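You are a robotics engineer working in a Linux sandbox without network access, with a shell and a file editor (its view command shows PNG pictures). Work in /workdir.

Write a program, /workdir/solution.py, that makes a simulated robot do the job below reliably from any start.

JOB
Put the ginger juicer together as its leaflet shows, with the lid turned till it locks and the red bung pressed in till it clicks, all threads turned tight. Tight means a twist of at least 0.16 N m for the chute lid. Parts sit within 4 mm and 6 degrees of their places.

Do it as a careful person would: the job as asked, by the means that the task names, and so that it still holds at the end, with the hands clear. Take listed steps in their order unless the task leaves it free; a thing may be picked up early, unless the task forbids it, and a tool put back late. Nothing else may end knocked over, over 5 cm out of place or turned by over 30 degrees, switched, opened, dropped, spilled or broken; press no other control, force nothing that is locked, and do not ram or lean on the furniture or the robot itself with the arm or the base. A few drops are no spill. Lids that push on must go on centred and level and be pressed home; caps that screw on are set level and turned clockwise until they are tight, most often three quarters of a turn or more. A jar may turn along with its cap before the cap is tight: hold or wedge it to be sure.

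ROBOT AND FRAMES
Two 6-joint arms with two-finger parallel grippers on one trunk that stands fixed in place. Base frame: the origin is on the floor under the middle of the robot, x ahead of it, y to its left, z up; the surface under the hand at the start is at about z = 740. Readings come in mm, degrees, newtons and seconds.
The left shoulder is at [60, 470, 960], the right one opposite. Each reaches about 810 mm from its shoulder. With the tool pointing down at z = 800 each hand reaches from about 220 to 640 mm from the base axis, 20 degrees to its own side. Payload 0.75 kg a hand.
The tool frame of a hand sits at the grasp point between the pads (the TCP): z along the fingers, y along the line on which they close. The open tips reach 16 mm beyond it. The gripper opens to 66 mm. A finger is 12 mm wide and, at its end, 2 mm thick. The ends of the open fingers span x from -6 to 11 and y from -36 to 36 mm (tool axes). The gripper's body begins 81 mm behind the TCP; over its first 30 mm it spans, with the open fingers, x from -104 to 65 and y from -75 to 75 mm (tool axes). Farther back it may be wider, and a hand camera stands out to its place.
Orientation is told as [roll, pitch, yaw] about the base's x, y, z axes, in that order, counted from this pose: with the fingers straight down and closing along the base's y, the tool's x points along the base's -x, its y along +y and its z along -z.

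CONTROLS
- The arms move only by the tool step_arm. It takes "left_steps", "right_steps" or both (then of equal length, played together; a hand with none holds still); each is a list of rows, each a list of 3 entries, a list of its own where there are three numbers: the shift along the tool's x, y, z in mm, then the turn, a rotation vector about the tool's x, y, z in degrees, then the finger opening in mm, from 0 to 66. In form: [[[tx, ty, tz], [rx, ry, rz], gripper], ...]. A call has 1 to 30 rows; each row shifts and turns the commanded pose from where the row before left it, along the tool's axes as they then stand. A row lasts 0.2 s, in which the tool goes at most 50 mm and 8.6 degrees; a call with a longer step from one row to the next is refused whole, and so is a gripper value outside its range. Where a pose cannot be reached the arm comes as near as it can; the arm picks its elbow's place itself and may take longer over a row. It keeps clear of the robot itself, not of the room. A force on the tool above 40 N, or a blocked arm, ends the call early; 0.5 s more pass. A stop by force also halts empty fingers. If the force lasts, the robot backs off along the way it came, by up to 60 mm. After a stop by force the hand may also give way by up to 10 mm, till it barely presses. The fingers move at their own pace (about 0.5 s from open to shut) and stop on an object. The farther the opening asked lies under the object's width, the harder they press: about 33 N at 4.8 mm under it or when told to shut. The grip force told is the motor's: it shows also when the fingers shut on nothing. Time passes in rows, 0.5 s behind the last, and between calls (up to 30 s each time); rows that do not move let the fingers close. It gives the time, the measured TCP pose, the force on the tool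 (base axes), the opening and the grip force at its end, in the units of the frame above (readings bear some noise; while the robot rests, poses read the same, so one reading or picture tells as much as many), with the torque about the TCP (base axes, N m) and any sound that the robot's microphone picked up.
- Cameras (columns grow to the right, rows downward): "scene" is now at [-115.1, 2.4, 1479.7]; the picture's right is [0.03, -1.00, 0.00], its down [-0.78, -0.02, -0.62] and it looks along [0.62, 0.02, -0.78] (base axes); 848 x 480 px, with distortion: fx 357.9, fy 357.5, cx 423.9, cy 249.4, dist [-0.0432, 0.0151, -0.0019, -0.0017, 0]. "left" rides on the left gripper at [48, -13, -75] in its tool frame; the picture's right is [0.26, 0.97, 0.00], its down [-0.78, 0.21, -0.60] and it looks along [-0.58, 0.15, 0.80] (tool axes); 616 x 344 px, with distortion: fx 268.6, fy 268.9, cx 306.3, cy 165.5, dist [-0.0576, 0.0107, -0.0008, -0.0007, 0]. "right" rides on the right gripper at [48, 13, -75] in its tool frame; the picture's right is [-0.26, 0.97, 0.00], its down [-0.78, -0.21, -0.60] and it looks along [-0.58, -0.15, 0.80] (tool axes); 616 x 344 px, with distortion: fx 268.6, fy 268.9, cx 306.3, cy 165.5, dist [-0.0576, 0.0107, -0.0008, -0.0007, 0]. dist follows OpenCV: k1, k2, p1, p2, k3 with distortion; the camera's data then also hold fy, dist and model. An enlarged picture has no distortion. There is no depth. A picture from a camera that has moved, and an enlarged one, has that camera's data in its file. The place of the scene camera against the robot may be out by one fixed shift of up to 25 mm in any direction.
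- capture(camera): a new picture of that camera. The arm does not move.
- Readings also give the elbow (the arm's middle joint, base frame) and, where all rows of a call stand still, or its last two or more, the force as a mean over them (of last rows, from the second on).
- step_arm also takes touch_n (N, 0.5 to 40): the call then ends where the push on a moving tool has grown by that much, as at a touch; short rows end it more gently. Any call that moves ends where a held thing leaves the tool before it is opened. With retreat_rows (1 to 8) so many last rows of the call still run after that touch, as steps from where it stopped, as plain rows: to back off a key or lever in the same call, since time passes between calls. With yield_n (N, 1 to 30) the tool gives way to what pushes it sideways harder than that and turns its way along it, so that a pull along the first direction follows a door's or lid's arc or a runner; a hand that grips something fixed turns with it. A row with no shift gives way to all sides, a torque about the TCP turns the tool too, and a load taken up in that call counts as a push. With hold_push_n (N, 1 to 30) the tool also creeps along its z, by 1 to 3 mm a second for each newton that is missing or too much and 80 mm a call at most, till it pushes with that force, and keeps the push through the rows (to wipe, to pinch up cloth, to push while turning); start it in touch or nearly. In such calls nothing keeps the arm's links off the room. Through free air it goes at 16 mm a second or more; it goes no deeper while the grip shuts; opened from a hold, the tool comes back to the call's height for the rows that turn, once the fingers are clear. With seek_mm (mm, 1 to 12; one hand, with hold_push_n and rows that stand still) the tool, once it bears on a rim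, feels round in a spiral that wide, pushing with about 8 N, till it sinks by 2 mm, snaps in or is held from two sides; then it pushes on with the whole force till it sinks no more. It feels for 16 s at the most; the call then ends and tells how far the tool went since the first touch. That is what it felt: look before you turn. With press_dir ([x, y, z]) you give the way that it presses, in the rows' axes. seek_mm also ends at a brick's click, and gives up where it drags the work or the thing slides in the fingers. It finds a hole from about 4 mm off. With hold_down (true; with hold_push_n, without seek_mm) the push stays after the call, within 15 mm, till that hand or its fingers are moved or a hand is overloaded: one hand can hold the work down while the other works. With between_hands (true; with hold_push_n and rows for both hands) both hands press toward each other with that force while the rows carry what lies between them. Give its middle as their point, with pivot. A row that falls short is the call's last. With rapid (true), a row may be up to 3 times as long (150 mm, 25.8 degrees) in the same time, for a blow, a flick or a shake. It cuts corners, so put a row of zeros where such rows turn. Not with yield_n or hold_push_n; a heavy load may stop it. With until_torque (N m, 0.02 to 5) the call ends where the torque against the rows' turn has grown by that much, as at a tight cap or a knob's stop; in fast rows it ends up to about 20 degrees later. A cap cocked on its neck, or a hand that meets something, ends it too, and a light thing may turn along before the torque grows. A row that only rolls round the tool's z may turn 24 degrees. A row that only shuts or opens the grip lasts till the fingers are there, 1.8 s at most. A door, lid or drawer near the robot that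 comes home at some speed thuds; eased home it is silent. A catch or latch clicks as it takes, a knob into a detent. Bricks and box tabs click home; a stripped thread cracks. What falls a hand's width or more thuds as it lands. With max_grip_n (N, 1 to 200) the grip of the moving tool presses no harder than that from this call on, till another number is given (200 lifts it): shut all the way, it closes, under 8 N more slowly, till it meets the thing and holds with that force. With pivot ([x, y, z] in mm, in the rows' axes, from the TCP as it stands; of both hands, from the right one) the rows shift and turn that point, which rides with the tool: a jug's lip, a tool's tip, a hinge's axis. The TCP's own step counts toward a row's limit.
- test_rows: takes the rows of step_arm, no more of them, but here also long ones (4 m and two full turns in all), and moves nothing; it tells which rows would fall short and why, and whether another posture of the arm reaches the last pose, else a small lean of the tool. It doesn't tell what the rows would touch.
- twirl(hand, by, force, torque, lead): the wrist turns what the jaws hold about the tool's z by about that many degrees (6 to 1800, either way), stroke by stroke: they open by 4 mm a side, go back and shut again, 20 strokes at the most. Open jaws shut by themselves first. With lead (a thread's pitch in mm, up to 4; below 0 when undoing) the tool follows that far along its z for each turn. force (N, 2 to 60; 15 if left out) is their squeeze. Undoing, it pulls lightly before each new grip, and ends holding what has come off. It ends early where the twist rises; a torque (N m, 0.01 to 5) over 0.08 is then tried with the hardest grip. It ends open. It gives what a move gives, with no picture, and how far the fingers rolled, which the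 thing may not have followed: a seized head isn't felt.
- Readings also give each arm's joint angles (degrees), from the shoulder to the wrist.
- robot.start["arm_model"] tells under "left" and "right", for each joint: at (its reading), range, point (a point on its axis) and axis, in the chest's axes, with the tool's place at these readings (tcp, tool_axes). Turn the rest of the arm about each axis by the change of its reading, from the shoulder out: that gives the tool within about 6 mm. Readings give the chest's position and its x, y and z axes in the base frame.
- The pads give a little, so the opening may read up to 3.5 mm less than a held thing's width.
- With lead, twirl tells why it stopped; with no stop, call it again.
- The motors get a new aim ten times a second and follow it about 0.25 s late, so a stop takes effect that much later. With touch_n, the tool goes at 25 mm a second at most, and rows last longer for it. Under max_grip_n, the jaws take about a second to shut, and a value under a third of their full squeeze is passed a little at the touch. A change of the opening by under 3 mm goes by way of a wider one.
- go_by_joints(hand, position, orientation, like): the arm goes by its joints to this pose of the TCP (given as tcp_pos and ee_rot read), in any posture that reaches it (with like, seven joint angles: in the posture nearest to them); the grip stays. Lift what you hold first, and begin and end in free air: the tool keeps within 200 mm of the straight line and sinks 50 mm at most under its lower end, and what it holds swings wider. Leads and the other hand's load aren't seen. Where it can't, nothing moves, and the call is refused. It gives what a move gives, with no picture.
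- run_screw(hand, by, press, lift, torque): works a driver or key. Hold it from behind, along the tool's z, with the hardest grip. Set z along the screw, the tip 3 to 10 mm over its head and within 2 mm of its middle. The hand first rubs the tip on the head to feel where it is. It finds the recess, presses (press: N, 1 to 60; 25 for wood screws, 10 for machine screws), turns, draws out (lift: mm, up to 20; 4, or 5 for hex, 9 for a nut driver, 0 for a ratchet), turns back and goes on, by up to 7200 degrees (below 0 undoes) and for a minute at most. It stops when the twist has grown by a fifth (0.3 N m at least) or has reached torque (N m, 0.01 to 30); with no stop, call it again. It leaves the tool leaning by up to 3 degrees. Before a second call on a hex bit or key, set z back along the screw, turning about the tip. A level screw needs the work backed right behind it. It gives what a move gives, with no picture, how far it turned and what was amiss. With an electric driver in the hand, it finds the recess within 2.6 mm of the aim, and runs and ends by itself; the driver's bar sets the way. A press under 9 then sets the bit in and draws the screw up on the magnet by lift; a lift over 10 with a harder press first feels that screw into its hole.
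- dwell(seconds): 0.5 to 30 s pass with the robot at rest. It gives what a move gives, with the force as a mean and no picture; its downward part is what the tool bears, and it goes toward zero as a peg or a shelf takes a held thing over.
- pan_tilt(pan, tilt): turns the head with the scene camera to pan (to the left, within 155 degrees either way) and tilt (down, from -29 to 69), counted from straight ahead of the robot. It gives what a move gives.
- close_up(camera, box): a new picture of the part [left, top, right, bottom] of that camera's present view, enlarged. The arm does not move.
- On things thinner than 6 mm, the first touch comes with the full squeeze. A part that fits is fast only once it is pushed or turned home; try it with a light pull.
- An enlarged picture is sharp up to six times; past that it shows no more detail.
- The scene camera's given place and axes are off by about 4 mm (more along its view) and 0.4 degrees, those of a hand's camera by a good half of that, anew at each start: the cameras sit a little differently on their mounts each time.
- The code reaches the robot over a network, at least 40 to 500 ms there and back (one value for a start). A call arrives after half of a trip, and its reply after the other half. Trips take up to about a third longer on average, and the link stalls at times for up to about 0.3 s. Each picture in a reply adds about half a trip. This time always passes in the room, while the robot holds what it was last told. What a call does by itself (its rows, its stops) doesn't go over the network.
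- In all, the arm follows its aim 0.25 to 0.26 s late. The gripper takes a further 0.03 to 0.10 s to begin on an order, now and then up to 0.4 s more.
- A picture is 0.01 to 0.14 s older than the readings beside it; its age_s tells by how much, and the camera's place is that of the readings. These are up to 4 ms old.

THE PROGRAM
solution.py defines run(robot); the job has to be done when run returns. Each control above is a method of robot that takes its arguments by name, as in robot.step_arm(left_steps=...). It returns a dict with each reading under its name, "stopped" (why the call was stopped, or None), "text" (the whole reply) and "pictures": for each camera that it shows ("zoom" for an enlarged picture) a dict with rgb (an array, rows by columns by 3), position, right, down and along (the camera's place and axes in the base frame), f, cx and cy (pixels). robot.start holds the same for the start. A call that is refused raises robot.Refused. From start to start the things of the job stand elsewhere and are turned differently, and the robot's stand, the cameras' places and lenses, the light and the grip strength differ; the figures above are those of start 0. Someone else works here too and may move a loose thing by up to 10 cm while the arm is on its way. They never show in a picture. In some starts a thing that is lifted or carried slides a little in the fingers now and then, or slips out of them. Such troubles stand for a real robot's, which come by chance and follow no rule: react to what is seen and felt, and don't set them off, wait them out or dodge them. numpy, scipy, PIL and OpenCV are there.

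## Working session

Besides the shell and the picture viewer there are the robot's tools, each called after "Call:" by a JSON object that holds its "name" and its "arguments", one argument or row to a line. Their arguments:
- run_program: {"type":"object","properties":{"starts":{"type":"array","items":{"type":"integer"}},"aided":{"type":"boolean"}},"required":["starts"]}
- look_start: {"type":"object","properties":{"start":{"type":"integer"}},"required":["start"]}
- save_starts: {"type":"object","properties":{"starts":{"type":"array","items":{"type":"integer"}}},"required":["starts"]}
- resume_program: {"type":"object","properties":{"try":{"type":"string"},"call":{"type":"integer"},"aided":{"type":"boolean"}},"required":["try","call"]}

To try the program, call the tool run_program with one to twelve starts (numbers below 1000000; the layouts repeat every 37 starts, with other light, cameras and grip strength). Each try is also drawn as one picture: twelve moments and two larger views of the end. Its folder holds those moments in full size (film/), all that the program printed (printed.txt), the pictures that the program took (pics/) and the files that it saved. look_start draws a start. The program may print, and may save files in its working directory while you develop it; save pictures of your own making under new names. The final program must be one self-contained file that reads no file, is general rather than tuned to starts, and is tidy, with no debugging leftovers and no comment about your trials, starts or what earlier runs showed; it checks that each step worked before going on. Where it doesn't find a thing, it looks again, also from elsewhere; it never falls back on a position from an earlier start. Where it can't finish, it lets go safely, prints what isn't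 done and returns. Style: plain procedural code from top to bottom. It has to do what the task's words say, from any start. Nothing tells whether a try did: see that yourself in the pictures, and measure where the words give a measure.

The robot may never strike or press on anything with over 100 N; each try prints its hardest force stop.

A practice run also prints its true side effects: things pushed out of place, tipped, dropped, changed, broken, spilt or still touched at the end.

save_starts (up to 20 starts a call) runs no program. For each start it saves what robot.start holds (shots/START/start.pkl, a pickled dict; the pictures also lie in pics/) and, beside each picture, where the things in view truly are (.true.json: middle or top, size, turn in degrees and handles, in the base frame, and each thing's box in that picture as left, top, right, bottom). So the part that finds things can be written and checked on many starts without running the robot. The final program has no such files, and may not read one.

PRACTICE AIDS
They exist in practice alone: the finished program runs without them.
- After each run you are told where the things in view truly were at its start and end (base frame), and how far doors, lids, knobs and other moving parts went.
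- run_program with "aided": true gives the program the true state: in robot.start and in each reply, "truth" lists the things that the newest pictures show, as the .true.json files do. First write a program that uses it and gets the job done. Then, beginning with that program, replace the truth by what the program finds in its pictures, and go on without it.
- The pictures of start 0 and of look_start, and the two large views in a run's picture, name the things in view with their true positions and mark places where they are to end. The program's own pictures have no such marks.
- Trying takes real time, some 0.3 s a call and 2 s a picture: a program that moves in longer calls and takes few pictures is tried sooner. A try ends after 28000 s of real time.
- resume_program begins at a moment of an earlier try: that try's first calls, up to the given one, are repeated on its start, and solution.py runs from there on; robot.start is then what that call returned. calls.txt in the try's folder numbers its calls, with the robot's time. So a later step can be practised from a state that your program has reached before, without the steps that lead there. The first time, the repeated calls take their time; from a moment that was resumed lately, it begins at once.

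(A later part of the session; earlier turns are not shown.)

```bash
cd /workdir; cat src/60_looking.py src/70_planning.py
```

```text
# ---------------------------------------------------------------- looking with a hand's camera

def calibrate_camera(arm, reply):
    """Find where the camera sits on the hand, from the outline of the fingers in its picture."""
    view = view_of(reply['pictures'][arm['hand']])
    view['T'] = arm['nominal'] = inverse(read_pose(reply, arm['hand'])) @ view['T']
    fit([view], finger_bodies(np.eye(4), arm['width'], FINGER_ENDS), [freedom([view], view['T'][:3, 3], 2.3, 0.2)], guesses=60)
    arm['camera'], arm['views'] = view['T'], [view]


def hand_view(job, arm):
    view = view_of(job['robot'].capture(camera=arm['hand'])['pictures'][arm['hand']])
    take_readings(arm, view['T'] @ inverse(arm['nominal']))
    T = true_pose(arm)
    view['T'], view['screens'] = T @ arm['camera'], finger_bodies(T, arm['width'], FINGER_SCREENS)
    if arm['held']:
        job['things'][arm['held']]['T'] = T @ inverse(arm['grasp'])
    return view


def middle_of(thing):
    return apply(thing['T'], thing['shape']['middle'])


def carried_by(job, name):
    """A thing and all the mounted parts that ride on it."""
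    return [name] + [n for rider in job['mounted'] if PARTS[rider]['into'] == name for n in carried_by(job, rider)]


def under(name):
    """The things that a mounted part rides on, each with how far it may have slid since the last look (mm)."""
    into = PARTS[name]['into']
    return {'base': 0.3} if into == 'base' else {into: 0.9 if into == 'bowl' else 0.4, **under(into)}


def play(job, name, mm):
    """The freedom of a thing that may be off by about so many mm, staying on what it rests on."""
    thing = job['things'][name]
    members = [job['things'][n] for n in carried_by(job, name)]
    degrees = np.degrees(mm / thing['shape']['reach'])
    spin = {'board': degrees, 'base': degrees, 'bowl': 2.7 * degrees, 'auger': degrees}.get(name, 0.01)
    if name in job['mounted'] or thing['T'][2, 2] > 0.9995:
        lean = min(0.5 * mm, 0.4) if name in job['mounted'] else 0.02
        return freedom(members, thing['T'][:3, 3], [mm, mm, lean], [lean, lean, spin], thing['T'][:3, :3])
    return freedom(members, middle_of(thing), mm, [degrees, degrees, spin], thing['T'][:3, :3])


def scene_view(job, centre, size):
    """An enlarged picture from the head's camera that spans about so many mm around a point."""
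    wide = job['scene']
    pixel, depth = project(wide, centre)
    height, width = wide['image'].shape[:2]
    half = np.clip(size * wide['f'][0] / depth[0] / height, 1 / 6, 1) * np.array([width, height]) / 2
    middle = np.clip(pixel[0], half, [width, height] - half)
    view = view_of(job['robot'].close_up(camera='scene', box=np.r_[middle - half, middle + half].tolist())['pictures']['zoom'])
    view['T'] = job['scene shift'] @ view['T']
    view['screens'] = [body for arm in job['arms'].values() for body in arm_bodies(arm)]
    return view


def in_view(view, thing):
    pixels, depth = project(view, middle_of(thing))
    margin = -view['f'][0] * thing['shape']['reach'] / max(depth[0], 30)
    return bool(in_picture(view, pixels, depth, margin)[0] and depth[0] < 1.6 * view['f'][0])


def way_out(T):
    """The direction nearest to straight up in which the fingers slide off what lies between them."""
    return unit(UP - T[2, 1] * T[:3, 1])


def fit_held(job, arm, views, swings=(0,)):
    """Find how the held part sits between the pads, where it may have slid or swung; gives the freedom that it is left with."""
    thing, T = job['things'][arm['held']], true_pose(arm)
    start, pad, tries = thing['T'], apply(T, PAD), []
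    for slid, swung in [(0, 0)] + list(itertools.product((0, 7, 14), swings)):
        thing['T'] = twist(np.r_[-slid * way_out(T), swung * T[:3, 1]], pad) @ start
        mm, degrees, guesses = ([4, 1.5, 4], [4, 12, 8], 100) if tries else ([1.5, 0.8, 1.5], [2, 3, 2], 40)
        slip = freedom([thing], pad, mm, degrees, T[:3, :3])
        share = fit(views, [thing], [slip], guesses=guesses)[0][0]
        tries.append((share - 0.04 * bool(tries), thing['T'], slip))
        if share > 0.87:
            break
    _, thing['T'], slip = max(tries, key=lambda entry: entry[0])
    arm['grasp'] = inverse(thing['T']) @ T
    if len(swings) > 1: say('held', [round(t[0], 2) for t in tries])  # dev
    return dict(slip, root=np.linalg.cholesky(4 * slip['doubt'] + 0.1 * np.eye(6)))


def look(job, arm, from_head=None, **loose):
    """Take a picture with the hand's camera, and one of a point from the head if asked, and correct by them the
    hand's pose, its load and the loose things (name=mm).

    Gives, for each thing in view, the share of its edges that were seen and their number.
    """
    things = job['things']
    views = arm['views'] = [hand_view(job, arm)]
    if from_head is not None:
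        views.append(scene_view(job, from_head, 190))
    slips = [fit_held(job, arm, views[:1])] if arm['held'] else []
    names = [name for name, thing in things.items()
             if name in ('board', 'base', arm['held']) or (name != 'leaflet' and any(in_view(view, thing) for view in views))]
    before = {name: thing['T'] for name, thing in things.items()}
    H = error_effects(arm)
    rig = dict(members=[views[0]] + views[0]['screens'] + [things[arm['held']] for _ in slips], pivot=true_pose(arm)[:3, 3],
               root=np.linalg.cholesky(H @ arm['doubt'] @ H.T))
    freedoms = [rig] + slips + [play(job, name, mm) for name, mm in loose.items() if name in names]
    guesses = int(np.clip(25 * np.abs(rig['root'][:3]).max() + 15 * max(loose.values(), default=0), 30, 250))
    seen = dict(zip(names, fit(views, [things[name] for name in names], freedoms, guesses=guesses)))
    standing = np.array([seen[name] for name in names if name != arm['held']])
    seen['all'] = (standing[:, 0] @ standing[:, 1] / max(standing[:, 1].sum(), 1), int(standing[:, 1].sum()))
    if seen['all'][0] > 0.45 and seen['all'][1] > 30:
        learn_error(arm, rig['shift'], rig['doubt'])
    else:
        for name, T in before.items():
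            things[name]['T'] = T
    if arm['held']:
        arm['grasp'] = inverse(things[arm['held']]['T']) @ true_pose(arm)
    report_look(job, arm, views, seen, rig)  # dev
    return seen


def well_seen(seen, name, share=0.55):
    return name in seen and seen[name][0] > share and seen[name][1] >= 20


def refit(job, views, name, starts, mm, degrees):
    """Fit a part to these views from each of some poses, the likeliest first, and keep what fits best."""
    thing, others, tries = job['things'][name], others_than(job, name), []
    for T in starts:
        thing['T'] = T
        loose = freedom([thing], middle_of(thing), mm, [degrees, degrees, degrees if name in YAWS else 0.01], T[:3, :3])
        share, count = fit(views, [thing], [loose], others, int(30 + 25 * mm))[0]
        tries.append((count * (share - 0.5) * (0.8 if tries else 1), share, thing['T']))
    say('refit', name, [(round(a), round(b, 2), T[:3, 3].round(1), round(angle_between(T[:3, 2], UP), 1)) for a, b, T in tries])  # dev
    _, share, thing['T'] = max(tries, key=lambda entry: entry[0])
    return share


def find_key(job, view):
    """Turn the auger's model so that its thread ends at the notch in the view, which tells how its hexagon stands.

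    Tells whether that was newly found.
    """
    auger = job['things']['auger']
    angles, radii = np.arange(0, 360, 1.5), np.arange(16.5, 21.6, 0.5)
    ring = apply(auger['T'], [radius * heading(angle) + 38 * UP for radius in radii for angle in angles])
    pixels, depth = project(view, ring)
    screens = view['screens'] + [dict(auger, T=raised(auger['T'], -2.5, auger['T'][:3, 2]))]
    free = (in_picture(view, pixels, depth) & unhidden(view, ring, screens)).reshape(len(radii), -1)
    colour = np.log(cv2.remap(view['image'], pixels.reshape(len(radii), -1, 2).astype(np.float32), None, cv2.INTER_LINEAR) + 20)
    steps = np.linalg.norm(np.roll(colour, 1, 1) - np.roll(colour, -1, 1), axis=2)
    steps = np.sqrt(steps * (np.roll(free, 3, 1) & np.roll(free, -3, 1))).mean(0) ** 2
    notch = angles[steps.argmax()]
    say('key', notch, round(steps.max(), 2), round(steps[np.abs(wrap(angles - notch)) > 10].max(), 2), free.mean().round(2), round(bearing((auger['T'] @ frame(R=about_z(notch)))[:3, 0])), tr_line('auger'))  # dev
    if steps.max() < max(0.15, 1.4 * steps[np.abs(wrap(angles - notch)) > 10].max()):
        return False
    auger.update(T=auger['T'] @ frame(R=about_z(notch)), keyed=True, misfits=[])
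    return True


def lacks_key(job, name):
    return name == 'auger' and not job['things'][name].get('keyed')


# ---------------------------------------------------------------- choosing grasps

TILTS = (-80, -73, -68, -62, -57, -50, -40, -30, -15, 0, 12, 22, 30, 37, 44, 50, 57, 62, 68, 73, 80)
AZIMUTHS = range(0, 360, 15)


def grasp_on(grip, azimuth, tilt):
    """The tool's pose in a part's frame; a positive tilt brings the hand's camera over the part."""
    radius, height, _, end = grip
    R = about_z(azimuth) @ about_y(tilt) @ TOOL_DOWN
    along_wall = -(tilt + 6) ** 3 / 20000 if radius else 0
    return frame([0, 0, height], np.diag([1, end, end])) @ frame(about_z(azimuth) @ [along_wall, radius, 0] - R @ PAD, R)


def opening_for(grip, letting_go=False):
    return min(WIDEST, grip[2] + (9 if letting_go else 20))


@functools.cache
def grasps_of(name):
    """All ways to hold a part, by grip, tilt and azimuth: the grips, the tool's poses, and what speaks against each."""
    grips = [(side * grip[0],) + grip[1:] for grip in PARTS[name]['grips'] for side in ((-1, 1) if grip[0] else (1,))]
    poses = np.array([[[grasp_on(grip, azimuth, tilt) for azimuth in AZIMUTHS] for tilt in TILTS] for grip in grips])
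    costs = np.full(poses.shape[:3], np.inf)
    for g, t, a in np.ndindex(costs.shape):
        pinched, tilt = grips[g][0] != 0, TILTS[t]
        if a and name != 'bowl':
            costs[g, t, a] = costs[g, t, 0]
        elif abs(tilt) < 60 or not pinched:
            if gap_to(SHAPES[name], apply(poses[g, t, a], hand_points(opening_for(grips[g]))[1])).min() > 5:
                costs[g, t, a] = ((tilt - 30) / 40) ** 2 + (tilt / 60) ** 4 + pinched * (1.5 * (grips[0][0] == 0) + (tilt / 48) ** 6)
    return grips, poses, costs


def stance(job, arm, tree, T, width, retreat, least=2.5):
    """What speaks against having the fingers at T and drawing them back from there, and the joints for T."""
    q = joints_to(arm, T)
    high = None if q is None else joints_to(arm, raised(T, 1, retreat))
    if high is None or np.abs(high - q).max() > 40:
        return np.inf, np.zeros(6)
    ends, body = hand_points(width)
    tips = clearance(job, tree, apply(T, ends), 12.0)
    rest = clearance(job, tree, np.vstack([apply(T, body), forearm_points(arm['hand'], q)]), 30.0) if tips > least else 0
    if rest < 7:
        return np.inf, q
    spare = np.min([q - JOINT_LOW, JOINT_HIGH - q, high - JOINT_LOW, JOINT_HIGH - high], axis=0)
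    cramp = (np.maximum(1 - spare / [20, 8, 22, 30, 20, 10], 0) ** 2).sum()
    return 2.5 * cramp + 2 * (1 - tips / 12) ** 2 + 4 * (1 - rest / 30) ** 2 + 0.3 * abs(q[3]) / 90, q


def stances(job, arm, tree, name, T, rise=45, letting_go=False):
    """For all ways to hold a part that is at T: the cost of the arm's stance, and its joints."""
    grips, poses, own = grasps_of(name)
    costs, joints, tools = np.full(own.shape, np.inf), np.zeros(own.shape + (6,)), T @ poses
    wrists = tools[..., :3, 3] - HAND_LENGTH * tools[..., :3, 2] - SHOULDER[arm['hand']]
    hopeful = (tools[..., 2, 2] < -0.15) & (np.abs(tools[..., 2, 1]) < 0.6) & (np.linalg.norm(wrists, axis=-1) < 630)
    for g, t, a in np.argwhere(hopeful & (own < np.inf)):
        tool = tools[g, t, a]
        cost, joints[g, t, a] = stance(job, arm, tree, tool, opening_for(grips[g], letting_go), rise * way_out(tool))
        costs[g, t, a] = cost + 3 * tool[2, 1] ** 2
    return costs, joints


def swing_cost(turned):
    return (turned[..., 3] / 140) ** 4 + (turned[..., 5] / 200) ** 4


def spin_fits(job, name, spins, on_seat):
    """With which of these turns about its own axis a part can be left: the bowl has a lug, the auger a hexagon."""
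    spins, thing = np.asarray(spins), job['things'][name]
    if name == 'bowl':
        return spins == 0
    if name != 'auger' or not on_seat:
        return np.ones(spins.shape, bool)
    if thing.get('keyed') and not thing['misfits']:
        return spins % 60 == 0
    return (np.abs(wrap(6 * (spins[..., None] - thing.get('misfits', [])[-2:]))) > 6 * 14).all(-1)


def best_move(job, arm, name, taking, leaving, on_seat):
    """The best pairing of a stance for taking a part with one for leaving it."""
    grips, poses, own = grasps_of(name)
    costs = (own + taking[0])[..., None] + leaving[0][:, :, None, :] + swing_cost(taking[1][:, :, :, None] - leaving[1][:, :, None, :])
    costs = np.where(spin_fits(job, name, -np.subtract.outer(AZIMUTHS, AZIMUTHS), on_seat), costs, np.inf)
    g, t, a, _ = np.unravel_index(costs.argmin(), costs.shape)
    return dict(cost=costs.min(), arm=arm, grip=grips[g], grasp=poses[g, t, a])


def seat_of(job, name):
    """Where a part belongs now: on the axis of the part that takes it; the auger also has to meet the shaft."""
    base, into = job['things']['base']['T'], PARTS[name]['into']
    T = base @ frame(PARTS[name]['seat'])
    if name == 'bung':
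        T[:3, 3] = apply(job['things'][into]['T'], PARTS[name]['seat'] - PARTS[into]['seat'])
    elif into != 'base':
        axis = job['things'][into]['T']
        mouth = apply(axis, [0, 0, T[2, 3] + PARTS[name]['entry'] - axis[2, 3]])[:2]
        T[:2, 3] += (mouth - T[:2, 3]) * (0.4 if name == 'auger' else 1)
    return T


def rise_from_seat(name):
    return PARTS[name]['entry'] + 18 - PARTS[name]['fall']


def free_spots(job, name, lying, count):
    """Poses on the board, between the arms, in which a part can be left to be taken anew; the best come first."""
    board, form = job['things']['board']['T'], SHAPES[name]
    grid = np.stack(np.meshgrid(*[np.arange(-half + 30, half - 29, 12) for half in BOARD_HALF], [12.0]), -1)
    places = apply(board, grid.reshape(-1, 3))
    others = cKDTree(surface(others_than(job, name))[:, :2])
    farthest = np.max([np.linalg.norm((places - at)[:, :2], axis=1) for at in SHOULDER.values()], axis=0)
    standing = [(about_z(yaw), places) for yaw in (range(0, 360, 45) if name == 'bowl' else (0,))]
    spots = []
    for R, origins in lying_poses(job, name, places, 30) if lying else standing:
        points = form['skin'][:, :3] @ R.T
        rim, foot = (p[ConvexHull(p[:, :2], qhull_options='QJ').vertices] for p in (points, points[points[:, 2] < points[:, 2].min() + 6]))
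        rim = np.vstack([rim[::1 + len(rim) // 24], points[::len(points) // 12]])
        room = others.query((origins[:, None] + rim)[..., :2], distance_upper_bound=60)[0].min(1)
        on_board = (np.abs(apply(inverse(board), origins[:, None] + foot)[..., :2]) < BOARD_HALF - 6).all((1, 2))
        merit = np.where(on_board & (room > 14), 2.5 * np.minimum(room, 50) - np.maximum(farthest, 560), -np.inf)
        for rank in range(count):
            if merit.max() > -np.inf:
                spots.append((merit.max() - 100 * rank, frame(origins[merit.argmax()], R)))
                merit[np.linalg.norm(places - places[merit.argmax()], axis=1) < 55] = -np.inf
    return [T for _, T in sorted(spots, key=lambda spot: -spot[0])]


def vain_cost(job, name):
    """What speaks against each way to hold a part for being like one that was tried in vain."""
    tools = job['things'][name]['T'] @ grasps_of(name)[1]
    apart = [np.linalg.norm((tools - tried)[..., :3, :] / [0.6, 0.6, 0.6, 25], axis=(-2, -1)) for tried in job['tried'][name]]
    return 2.0 * sum(np.exp(-distance ** 2) for distance in apart)


def plan_move(job, name, to_seat):
    """The next move for a part: to its seat, or to a spot from which it gets there more easily."""
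    arms, tree, T = job['arms'].values(), obstacles(job, name), job['things'][name]['T']
    seat = raised(seat_of(job, name), PARTS[name]['fall'])
    goals = [([stances(job, arm, tree, name, seat, rise_from_seat(name), True) for arm in arms], None, 0.0)]

    def cheapest(here, goals):
        moves = [dict(best_move(job, arm, name, *pair, spot is None), spot=spot, onward=onward)
                 for there, spot, onward in goals for arm, *pair in zip(arms, here, there)]
        moves = [dict(move, cost=move['cost'] * (1 if move['spot'] is None else 0.5) + move['onward']) for move in moves]
        return min(moves, key=lambda move: move['cost'])

    taking = [(costs + vain_cost(job, name), joints) for costs, joints in (stances(job, arm, tree, name, T) for arm in arms)]
    best, enough = cheapest(taking, goals) if to_seat else dict(cost=np.inf), 4.5
    for lying in (False, True) if T[2, 2] < 0.7 else (False,):
        for spot in free_spots(job, name, lying, 3 if lying or name == 'bowl' else 6):
            if best['cost'] < enough:
                break
            there = [stances(job, arm, tree, name, spot) for arm in arms]
            goal = (there, spot, cheapest(there, goals if lying else goals[:1])['cost'] + 2.0)
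            best, enough = min(best, cheapest(taking, [goal]), key=lambda move: move['cost']), enough + 0.2
            if not lying and goal[2] < np.inf:
                goals.append(goal)
    return best


def best_spin(job, arm, spot, spins=range(0, 360, 5)):
    """The turn about its own axis with which the held part is best left on a spot (None for its seat), and its cost."""
    name = arm['held']
    T, rise = (raised(seat_of(job, name), PARTS[name]['fall']), rise_from_seat(name)) if spot is None else (spot, 30)
    tree, options = obstacles(job, name), [(np.inf, 0)]
    for spin in itertools.compress(spins, spin_fits(job, name, spins, spot is None)):
        tool = T @ frame(R=about_z(spin)) @ arm['grasp']
        cost, q = stance(job, arm, tree, tool, opening_for(arm['grip'], True), rise * way_out(tool), 1.0)
        options.append((cost + 3 * tool[2, 1] ** 2 + swing_cost(q - arm['q']), spin))
    return min(options)
```

```bash
cd /workdir; cat src/20_shapes.py src/82_fetching.py src/85_fastening.py
```

```text
# ---------------------------------------------------------------- the juicer, the board and the hands (mm)

TABLE_Z, BOARD_Z = 740.0, 752.0
DECK_X, DECK_Z = 192.0, 843.0
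BOARD_HALF = np.array([379.7, 167.3])
RING_X = 99.1
HOLDER_DEPTH = 6.0


def cup_shape(colour):
    return shape(lathe([(0, 0), (27.1, 0), (28.4, 1.3), (28.4, 72), (25.4, 72), (25.4, 3), (0, 3)], colour))


def base_shape():
    solids = [slab(135.8, 59.8, 33.2, (0, 9.4), 'dark'),
              lathe([(0, 9.4), (58.2, 9.4), (58.2, 81.9), (51.9, 99.5), (0, 99.5)], 'white'),
              lathe([(45.6, 99.8), (51.2, 99.8), (51.2, 109), (47.6, 109), (45.6, 106)], 'steel'),
              lathe([(0, 100), (5.4, 100), (5.4, 121), (2.7, 125), (0, 125)], 'steel'),
              box((-13.2, 13.2), (53.3, 64.9), (60, 94.3), 'fork')]
    for s in (-1, 1):
        solids.append(lathe([(29.6, 9.4), (34.1, 9.4), (34.1, 17), (30.9, 17), (29.6, 14.7)], 'dark', at=(s * RING_X, 0)))
        solids.append(block([(s * x, y, z) for y in (53.3, 64.9)
                             for x, z in ((6, 94.3), (13.9, 94.3), (13.9, 127.8), (9.7, 127.8), (6, 121))], 'fork'))
    return shape(*solids)


def auger_shape():
    s = np.linspace(0, 1, 80)
    radius = 22.2 - 4.0 * s
    thread = np.c_[radius * np.cos(4 * np.pi * s), radius * np.sin(4 * np.pi * s), 7.0 + 29.4 * s]
    return shape(lathe([(0, 0), (22.3, 0), (16, 40), (0, 40)], 'brown'),
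                 lathe([(0, 40), (8, 40), (8, 53.9), (6.7, 55.2), (0, 55.2)], 'steel'), cord=(thread, 3.9))


def leaflet_shape():
    def leaning(solid, middle, colour, **options):
        return block((solid['corners'][:, ::-1] + middle) @ turn([0, -30, 0]), colour, **options)
    return shape(leaning(box((-149, 149), (-209, 209), (0, 2), 'white'), (0, 0, 149), 'white'),
                 leaning(slab(32.5, 73.3, 18, (-1, 0), 'dark'), (0, -120, 44), 'dark'),
                 leaning(slab(12, 32, 8, (-1, 0), 'dark'), (0, 40, 32), 'dark', drawn=False), pitch=14)


SHAPES = {
    'board': shape(slab(*BOARD_HALF, 8.4, (0, 12), 'wood'), pitch=40),
    'leaflet': leaflet_shape(),
    'base': base_shape(),
    'holder': shape(lathe([(7, 0), (15.9, 0), (15.9, 13.9), (7, 13.9)], 'wood'), pitch=3.5),
    'juice cup': cup_shape('green'),
    'pulp cup': cup_shape('dark'),
    'sieve': shape(lathe([(0, 0), (21.5, 0), (23.5, 2), (23.5, 14), (29.1, 14), (29.1, 24.1), (24.9, 24.1), (20.8, 14.2),
                          (18.9, 4.1), (0, 4.1)], 'grey'), pitch=4),
    'bowl': shape(lathe([(8.8, 0), (42.7, 0), (44.6, 1.9), (44.6, 61.4), (40.9, 61.4), (40.9, 5.2), (8.8, 5.2)], 'clear'),
                  box((-91.3, -43), (-11.7, 11.7), (13, 25.3), 'green'),
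                  lathe([(6.1, 25.3), (10.4, 25.3), (10.4, 33.8), (6.1, 33.8)], 'green', at=(-77.3, 0)),
                  box((43, 89.2), (-14.6, 14.6), (14, 31.8), 'dark'),
                  box((-4.6, 4.6), (43, 63.6), (12.6, 35.8), 'dark')),
    'bung': shape(lathe([(0, 0), (4, 0), (5.5, 1.5), (5.5, 8), (10.4, 8), (10.4, 20.3), (9.2, 22.2), (0, 22.2)], 'red'), pitch=3),
    'cage': shape(lathe([(35, 40), (39.7, 40), (39.7, 49.9), (36.1, 49.9), (35, 48.3)], 'orange'),
                  lathe([(35, 0), (37, 0), (39.7, 2.8), (39.7, 6.8), (35, 6.8)], 'orange'), pitch=4),
    'strainer': shape(lathe([(30.4, 44.7), (33.7, 44.7), (33.7, 55.6), (31.3, 55.6), (30.4, 54)], 'dark'),
                      lathe([(30.4, 8.6), (33.7, 8.6), (33.7, 44.7), (30.4, 44.7)], 'mesh', drawn=False),
                      lathe([(29, 0), (31.3, 0), (32.2, 3), (32.2, 8.6), (27, 8.6)], 'dark')),
    'auger': auger_shape(),
    'lid': shape(lathe([(45.5, 0), (49.1, 0), (49.1, 12.7), (48, 14.6), (24.3, 14.6), (24.3, 53.3), (21, 53.3), (19.8, 51.7),
                        (19.8, 10.6), (45.5, 10.6)], 'dark')),
    'hopper': shape(lathe([(15.7, 0), (17.4, 0), (18.8, 1.4), (18.8, 14), (23, 14), (29.5, 19.9), (29.5, 32), (25.85, 32),
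                           (25.85, 20.2), (15.7, 18.4)], 'white'), pitch=4),
    'pusher': shape(lathe([(0, 0), (12.5, 0), (14.2, 1.7), (14.2, 43.9), (20.9, 43.9), (20.9, 48.9), (11, 48.9), (12.5, 73),
                           (11.7, 76), (10.1, 78), (0, 78)], 'green'), pitch=4),
}


def part(seat, entry, into, grips, fall=0.0, sinks=0.0):
    """Where a part is set on the base, how far above that it starts to engage, what takes it, how it can be held
    (radius and height of the pads' middle, thickness there, and 1 from the top or -1 from the bottom),
    how far it may slide home by itself, and how much lower it ends when it is fastened."""
    return dict(seat=np.array(seat, float), entry=entry, into=into, grips=grips, fall=fall, sinks=sinks)


CUP_GRIPS = [(0, 58, 56.8, 1), (26.9, 67, 3.0, 1), (0, 24, 56.8, -1)]
PARTS = {
    'juice cup': part((-RING_X, 0, 9.4), 8, 'base', CUP_GRIPS),
    'pulp cup': part((RING_X, 0, 9.4), 8, 'base', CUP_GRIPS),
    'sieve': part((-RING_X, 0, 67.4), 14, 'juice cup', [(0, 20.5, 58.2, 1), (27, 20.5, 4.2, 1), (0, 6, 47.0, -1)], fall=2),
    'bowl': part((0, 0, 100), 25, 'base', [(42.7, 54.5, 3.7, 1)]),
    'bung': part((-77.3, 0, 132.1), 2, 'bowl', [(0, 17, 20.8, 1), (0, 13, 20.8, -1)], sinks=6.3),
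    'cage': part((0, 0, 105.2), 56, 'bowl', [(37.4, 45, 4.7, 1), (37.4, 4, 4.7, -1)], fall=19),
    'strainer': part((0, 0, 105.2), 56, 'cage', [(32, 50.5, 3.3, 1), (30, 4.5, 4.5, -1)], fall=12),
    'auger': part((0, 0, 105.2), 56, 'strainer', [(0, 49, 16.0, 1), (0, 12, 46.0, -1)], fall=4),
    'lid': part((0, 0, 156), 6, 'bowl', [(0, 40, 48.6, 1), (47.3, 5, 3.6, -1)], sinks=3.0),
    'hopper': part((0, 0, 189), 17, 'lid', [(0, 27, 59.0, 1), (27.7, 27.5, 3.7, 1), (0, 7, 37.6, -1)]),
    'pusher': part((0, 0, 165), 56, 'hopper', [(0, 65, 24.0, 1), (0, 24, 28.4, -1)], fall=2),
}

WIDEST = 66.0
PAD = np.array([3.9, 0.0, 12.0])


def finger_solids(side, spare):
    """The end and the root of a finger whose tip touches y = 0, thickened by some spare."""
    def level(z, x0, x1, y0, y1):
        return [(x, side * y, z) for x in (x0 - spare, x1 + spare) for y in (y0 - spare, y1 + spare)]
    waist = level(-25, -15.2, 17.2, 3.7, 19.1)
    end = block(level(16 + spare, -1, 8.8, -0.1, 1.8) + waist, 'dark', drawn=not spare, pitch=1.5)
    edges = end['edges']
    end['edges'] = edges[(edges[:, 2] > -24) & ((edges[:, 6] < 0.3) | (side * edges[:, 7] > -0.3))]
    root = block(waist + level(-46, -26, 27, 5.6, 26.5) + level(-54, -27, 28.5, 6.5, 27) + level(-72, -19, 19, 7, 27),
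                 'dark', drawn=False)
    return end, root


FINGER_ENDS = {side: shape(finger_solids(side, 0)[0], pitch=4.5) for side in (-1, 1)}
FINGER_ROOTS = {side: shape(finger_solids(side, 0)[1], pitch=14) for side in (-1, 1)}
FINGER_SCREENS = {side: shape(*finger_solids(side, 1.2), pitch=14) for side in (-1, 1)}
PALM = shape(box((-20, 20), (-76, 76), (-100, -69), 'dark', drawn=False),
             box((19, 65), (-24, 24), (-111, -65), 'dark', drawn=False),
             block([(x, y, z) for y in (-25, 25) for x, z in ((-19, -81), (-104, -88), (-112, -100), (-100, -145), (-19, -135))],
                   'dark', drawn=False),
             box((-40, 30), (-32, 32), (-215, -100), 'dark', drawn=False), pitch=16)
LIMB = shape(lathe([(0, -20), (36, -20), (36, 320), (0, 320)], 'dark', drawn=False), pitch=25)


# ---------------------------------------------------------------- fetching parts from behind the base

SHAFT_GRIP = (0, 115, 10.8, 1)
SOFTNESS = np.array([0.35, 0.15, 0.15, 0.4, 0.4, 0.0])
HARD = 8.0
LIFT = 20.0


def cost_of_taking(job, name):
    tree, T = obstacles(job, name), job['things'][name]['T']
    return min((grasps_of(name)[2] + stances(job, arm, tree, name, T)[0]).min() for arm in job['arms'].values())


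def with_base_slid(job, by):
    """The job as it would stand with the base slid lengthwise by so many mm."""
    base = job['things']['base']
    return dict(job, things=dict(job['things'], base=dict(base, T=base['T'] @ frame([by, 0, 0]))))


def when_due(job, name):
    """The job as it will stand when a part's turn comes."""
    later = dict(job, things=dict(job['things']))
    for other in itertools.takewhile(lambda other: other != name, PARTS):
        later['things'][other] = dict(shape=SHAPES[other], T=later['things']['base']['T'] @ frame(PARTS[other]['seat']))
    return later


def plan_slide(job, by):
    """The arm and the grasp on the shaft with which the base is best slid lengthwise; at no finite cost if it has no room."""
    ends = [(end['things']['base']['T'], obstacles(end, None)) for end in (job, with_base_slid(job, by))]
    swept = np.vstack([apply(between(ends[0][0], ends[1][0], share), SHAPES['base']['skin'][::2, :3]) for share in (0.3, 0.65, 1)])
    if obstacles(job, 'base').query(swept)[0].min() < 10 or ground_under(job, apply(ends[1][0], [np.sign(by) * 140, 0, 0])) != BOARD_Z:
        return dict(cost=np.inf)
    moves = []
    for arm, azimuth, tilt in itertools.product(job['arms'].values(), AZIMUTHS, (-44, -30, 0, 15, 30, 44)):
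        grasp = grasp_on(SHAFT_GRIP, azimuth, tilt)
        (first, q0), (last, q1) = (stance(job, arm, tree, T @ grasp, opening_for(SHAFT_GRIP), 35 * UP) for T, tree in ends)
        moves.append(dict(cost=first + last + swing_cost(3 * (q1 - q0)) + (tilt / 60) ** 2, arm=arm, grip=SHAFT_GRIP, grasp=grasp))
    return min(moves, key=lambda move: move['cost'])


def drag(job, arm, goal):
    """Pull what the fingers grip to a point on the same level. The aim leads by as much as the pull bends the soft joints."""
    start, pull = true_pose(arm), 12.0
    for _ in range(22):
        here = np.r_[true_pose(arm)[:2, 3], goal[2]]
        ahead = goal - here
        q = joints_to(arm, frame(here + min(np.linalg.norm(ahead), 10) * unit(ahead), start[:3, :3]), 5)
        if np.linalg.norm(ahead) < 8 or q is None:
            break
        torques = np.degrees(jacobian(arm['hand'], q)[:3].T @ (pull * unit(ahead) + LIFT * UP)) / 1000
        reply = send(job, arm, np.linspace(arm['aim'], aim_for(arm, q, 0) + SOFTNESS * torques, 5)[1:])
        went = (true_pose(arm)[:3, 3] - here) @ unit(ahead)
        pull = np.clip(pull + 0.6 * (9 - went), 0, 30)
        say('drag', true_pose(arm)[:3, 3], round(went), round(pull), last_force(arm['hand']), last_text(), tr_line('base', 'board'))  # dev
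        if reply['stopped'] and is_empty(arm):
            break
    send(job, arm, np.linspace(arm['aim'], aim_for(arm, arm['q'], 0), 5)[1:])


def slide_base(job, by, move):
    """Draw the bare base lengthwise by its shaft. The board may creep along, so all is surveyed anew."""
    arm, base = move['arm'], job['things']['base']
    say('SLIDE', by, arm['hand'], move['cost'], tr_line('base', 'board'))  # dev
    approach(job, 'base', move)
    look(job, arm, base=1.5)
    seize(job, 'base', move)
    gripped = true_pose(arm)[:3, 3]
    drag(job, arm, gripped + by * base['T'][:3, 0])
    base['T'], arm['held'] = raised(base['T'], 1, (true_pose(arm)[:3, 3] - gripped) * [1, 1, 0]), 'base'
    let_go(job, arm, base['T'])
    park(job, arm)
    for name in loose_parts(job):
        forget(job, name)
    survey(job)
    say('slid', tr_line('base', 'board'))  # dev


def cost_of_fetching(job, name):
    return max(cost_of_taking(job, name), plan_move(job, name, False)['cost'] - 3)


def fetch(job, name):
    """One step towards having a part where it can be taken when its turn comes. Tells whether there is nothing left to gain."""
    if name not in job['things'] or job['things'][name].pop('doubtful', False):
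        hunt(job, name)
    if name not in loose_parts(job):
        return move_part(job, name, False)
    later = cost_of_taking(when_due(job, name), name)
    if later < HARD:
        return True
    now = cost_of_fetching(job, name)
    slides = [(by, plan_slide(job, by)) for by in (-140, -110, -80, -50, 50, 80, 110, 140) if now > HARD]
    slides = [(cost_of_fetching(with_base_slid(job, by), name) + abs(by) / 200, by, move) for by, move in slides if move['cost'] < np.inf]
    cost, by, move = min(slides, key=lambda slide: slide[0], default=(np.inf, 0, None))
    say('FETCH', name, now, later, [(round(c, 1), b) for c, b, _ in slides])  # dev
    if cost < now - 3:
        return slide_base(job, by, move)
    if now < later - 3:
        return move_part(job, name, False)
    return True


# ---------------------------------------------------------------- pressing the bung home

SPOUT_UNDERSIDE = 13.0
BUNG_HEIGHT = 22.2


def pinch_on(azimuth, pitch, side, height):
    """The tool's pose in the bowl's frame with one finger over the bung and one under the spout."""
    z = about_z(azimuth) @ about_y(pitch) @ [1.0, 0, 0]
    y = about_z(azimuth) @ about_y(pitch) @ (side * UP)
    R = np.column_stack([np.cross(y, z), y, z])
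    return frame([PARTS['bung']['seat'][0], 0, height] - R @ PAD, R)


def plan_pinch(job, height, opening):
    """The best arm and direction from which to squeeze the bung into the spout."""
    tree, bowl = obstacles(job, None), job['things']['bowl']['T']
    options = [(np.inf, None, None)]
    for arm, azimuth, pitch, side in itertools.product(job['arms'].values(), range(-120, 121, 10), (5, 9, 13), (-1, 1)):
        T = bowl @ pinch_on(azimuth, pitch, side, height)
        cost = stance(job, arm, tree, T, opening, -45 * T[:3, 2], 1.5)[0] + ((pitch - 5) / 6) ** 2
        options.append((cost, arm, (azimuth, pitch, side)))
    return min(options, key=lambda option: option[0])


def press_bung(job):
    """Squeeze bung and spout between the fingers, so that the bowl does not tip, till the bung clicks."""
    things = job['things']
    top = PARTS['bung']['seat'][2] - PARTS['bowl']['seat'][2] + BUNG_HEIGHT
    height, opening = (top + SPOUT_UNDERSIDE) / 2 + 0.5, top - SPOUT_UNDERSIDE + 10
    cost, arm, way = plan_pinch(job, height, opening)
    if arm is None:
        raise Trouble('no hand can reach under the spout')
    say('PINCH', arm['hand'], way, cost)  # dev

    def hand_at(back):
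        return things['bowl']['T'] @ pinch_on(*way, height) @ frame([0, 0, -back])

    park(job, other_arm(job, arm))
    take_bearings(job, arm)
    arm['opening'] = opening
    hover(job, arm, hand_at(0), -hand_at(0)[:3, 2], [48, 40])
    for back in (24, 20):
        if not well_seen(look(job, arm, bung=0.7, **under('bung')), 'bung', 0.45):
            lose(job, 'bung', 'is not in the spout')
        settle(job, arm, hand_at(back), within=1.2, weights=(0.7, 0.7, 1))
        say('miss', miss(arm, hand_at(back), PAD))  # dev
    arm['exit'] = hand_at(45)
    glide(job, arm, hand_at(0), 5)
    look(job, arm, bung=0.5)
    settle(job, arm, hand_at(0), within=1.6, weights=(1, 1, 0.7))
    say('miss', miss(arm, hand_at(0), PAD))  # dev
    heard = len(job['sounds'])
    job['pinches'] += 1
    set_fingers(job, arm, 0)
    if len(job['sounds']) == heard:
        set_fingers(job, arm, 0)
    clicked = any('snap' in sound or 'click' in sound for sound in job['sounds'][heard:])
    home = abs(arm['width'] - (top - PARTS['bung']['sinks'] - SPOUT_UNDERSIDE)) < 3
    say('pinch', arm['width'], job['sounds'][heard:], tr_line('bowl', 'bung'))  # dev
    set_fingers(job, arm, opening - 3)
    arm['exit'] = raised(true_pose(arm), -45, true_pose(arm)[:3, 2])
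    withdraw(job, arm)
    things['bung']['T'] = raised(seat_of(job, 'bung'), -PARTS['bung']['sinks'] * clicked)
    seen = look(job, arm, middle_of(things['bung']), bung=0.5, bowl=1.5, base=0.3)
    say(tr_line('bowl', 'bung'))  # dev
    if clicked and (home or well_seen(seen, 'bung', 0.45)):
        return job['fastened'].append('bung')
    resting = seat_of(job, 'bung')
    if refit(job, arm['views'], 'bung', [resting, raised(resting, -PARTS['bung']['sinks'])], 1.0, 1.5) < 0.45:
        lose(job, 'bung', 'is not in the spout')
    if not is_seated(job, 'bung'):
        job['mounted'].remove('bung')
    elif clicked or job['pinches'] > 2 and (resting - things['bung']['T'])[2, 3] > PARTS['bung']['sinks'] - 1.5:
        job['fastened'].append('bung')


# ---------------------------------------------------------------- turning the lid

TURNING_GRIP = 18.0
TIGHT = 0.24
LID_TRAVEL = 180.0
SHORT_STROKE = 34.0


def plan_strokes(job):
    """The arm, tilt and azimuths for the longest easy clockwise stroke around the lid's chute."""
    tree, centre = obstacles(job, 'lid'), job['things']['lid']['T'][:3, 3]
    best = (0.0, None)
    for arm, tilt in itertools.product(job['arms'].values(), (-60, -52, -44, -36, -28, 44, 57)):
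        outward = bearing(centre - SHOULDER[arm['hand']]) + (180 if tilt > 0 else 0)
        arc, worth, before = [], 0.0, None
        for azimuth in outward + np.arange(55, -56, -5):
            cost, q = stance(job, arm, tree, frame(centre) @ grasp_on(PARTS['lid']['grips'][0], azimuth, tilt), WIDEST, 25 * UP)
            if cost > 2.2 or (arc and np.abs(q - before).max() > 20):
                arc, worth = [], 0.0
            if cost <= 2.2:
                arc, worth, before = arc + [azimuth], worth + 1 / (1 + cost) / (1 + (tilt / 80) ** 2), q
                if worth > best[0]:
                    best = (worth, (arm, tilt, arc[0], arc[-1]))
    if best[1] is None or best[1][2] - best[1][3] < 15:
        raise Trouble('no hand can turn the lid')
    return best[1]


def circle(job, arm, pose_at, start, end, step, **options):
    """Move the fingers through the poses for the azimuths from start to end."""
    path = [joints_to(arm, pose_at(a), 5) for a in np.linspace(start, end, 2 + int(abs(end - start) / step))[1:]]
    if any(q is None for q in path):
        raise Trouble('a turn is out of reach')
    return drive(job, arm, path, **options)


def turn_lid(job):
    """Turn the lid clockwise by its chute, stroke by stroke, till the twist has stopped two strokes at the thread's end.

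    Near that end the strokes are short, because pads that slip on for long lever the bowl off the base.
    """
    lid, grip, sinks = job['things']['lid'], PARTS['lid']['grips'][0], PARTS['lid']['sinks']
    arm, tilt, start, end = plan_strokes(job)
    say('STROKES', arm['hand'], tilt, start - end)  # dev

    def hand_at(azimuth, height=-1.0):
        return frame(lid['T'][:3, 3] + height * UP - 2.5 * np.sign(tilt) * heading(azimuth)) @ grasp_on(grip, azimuth, tilt)

    park(job, other_arm(job, arm))
    take_bearings(job, arm)
    arm['opening'] = WIDEST
    azimuth, stops = (start + end) / 2, 0
    hover(job, arm, hand_at(azimuth), UP, [36, 26])
    look(job, arm, lid=0.7, **under('lid'))
    settle(job, arm, hand_at(azimuth, 22), within=2.0)
    glide(job, arm, hand_at(azimuth))
    for _ in range(5 + int(LID_TRAVEL / (start - end))):
        half = np.clip(LID_TRAVEL + 15 - job['lid_turn'], min(SHORT_STROKE, start - end), start - end) / 2
        first, last = (start + end) / 2 + half, (start + end) / 2 - half
        for goal in np.linspace(azimuth, first, 2 + int(abs(first - azimuth) / 60))[1:]:
            circle(job, arm, hand_at, azimuth, goal, 7.0)
            azimuth, arm['exit'] = goal, hand_at(goal, 25)
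            if not well_seen(look(job, arm, lid=0.7), 'lid'):
                raise Trouble('the lid is not to be seen')
        settle(job, arm, hand_at(first, 0), within=1.4)
        set_fingers(job, arm, 0, max_grip_n=TURNING_GRIP)
        before = true_pose(arm)
        reply = circle(job, arm, hand_at, first, last, 3.5, until_torque=TIGHT)
        stroke = -turn_of(true_pose(arm)[:3, :3] @ before[:3, :3].T)[2]
        gripped = abs(arm['width'] - grip[2]) < 5
        say('stroke', round(job['lid_turn']), round(stroke), arm['width'], last_force(arm['hand']), last_text(), tr_line('bowl', 'lid'))  # dev
        set_fingers(job, arm, WIDEST, max_grip_n=200)
        azimuth, arm['exit'] = first - stroke, raised(true_pose(arm), 26)
        job['lid_turn'] += stroke * gripped
        stops += gripped and 'torque' in str(reply['stopped']) and job['lid_turn'] > LID_TRAVEL - 5
        lid['T'][2, 3] = max(lid['T'][2, 3] - sinks * stroke / LID_TRAVEL, seat_of(job, 'lid')[2, 3] - sinks)
        if stops == 2:
            break
    withdraw(job, arm)
    look(job, arm, middle_of(lid), lid=1.0, **under('lid'))
    refit(job, arm['views'], 'lid', [lid['T']], 1.0, 1.5)
    say(tr_line('base', 'bowl', 'lid'))  # dev
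    if stops < 2 or not is_seated(job, 'lid'):
        raise Trouble('the lid does not get tight')
    job['fastened'].append('lid')
```

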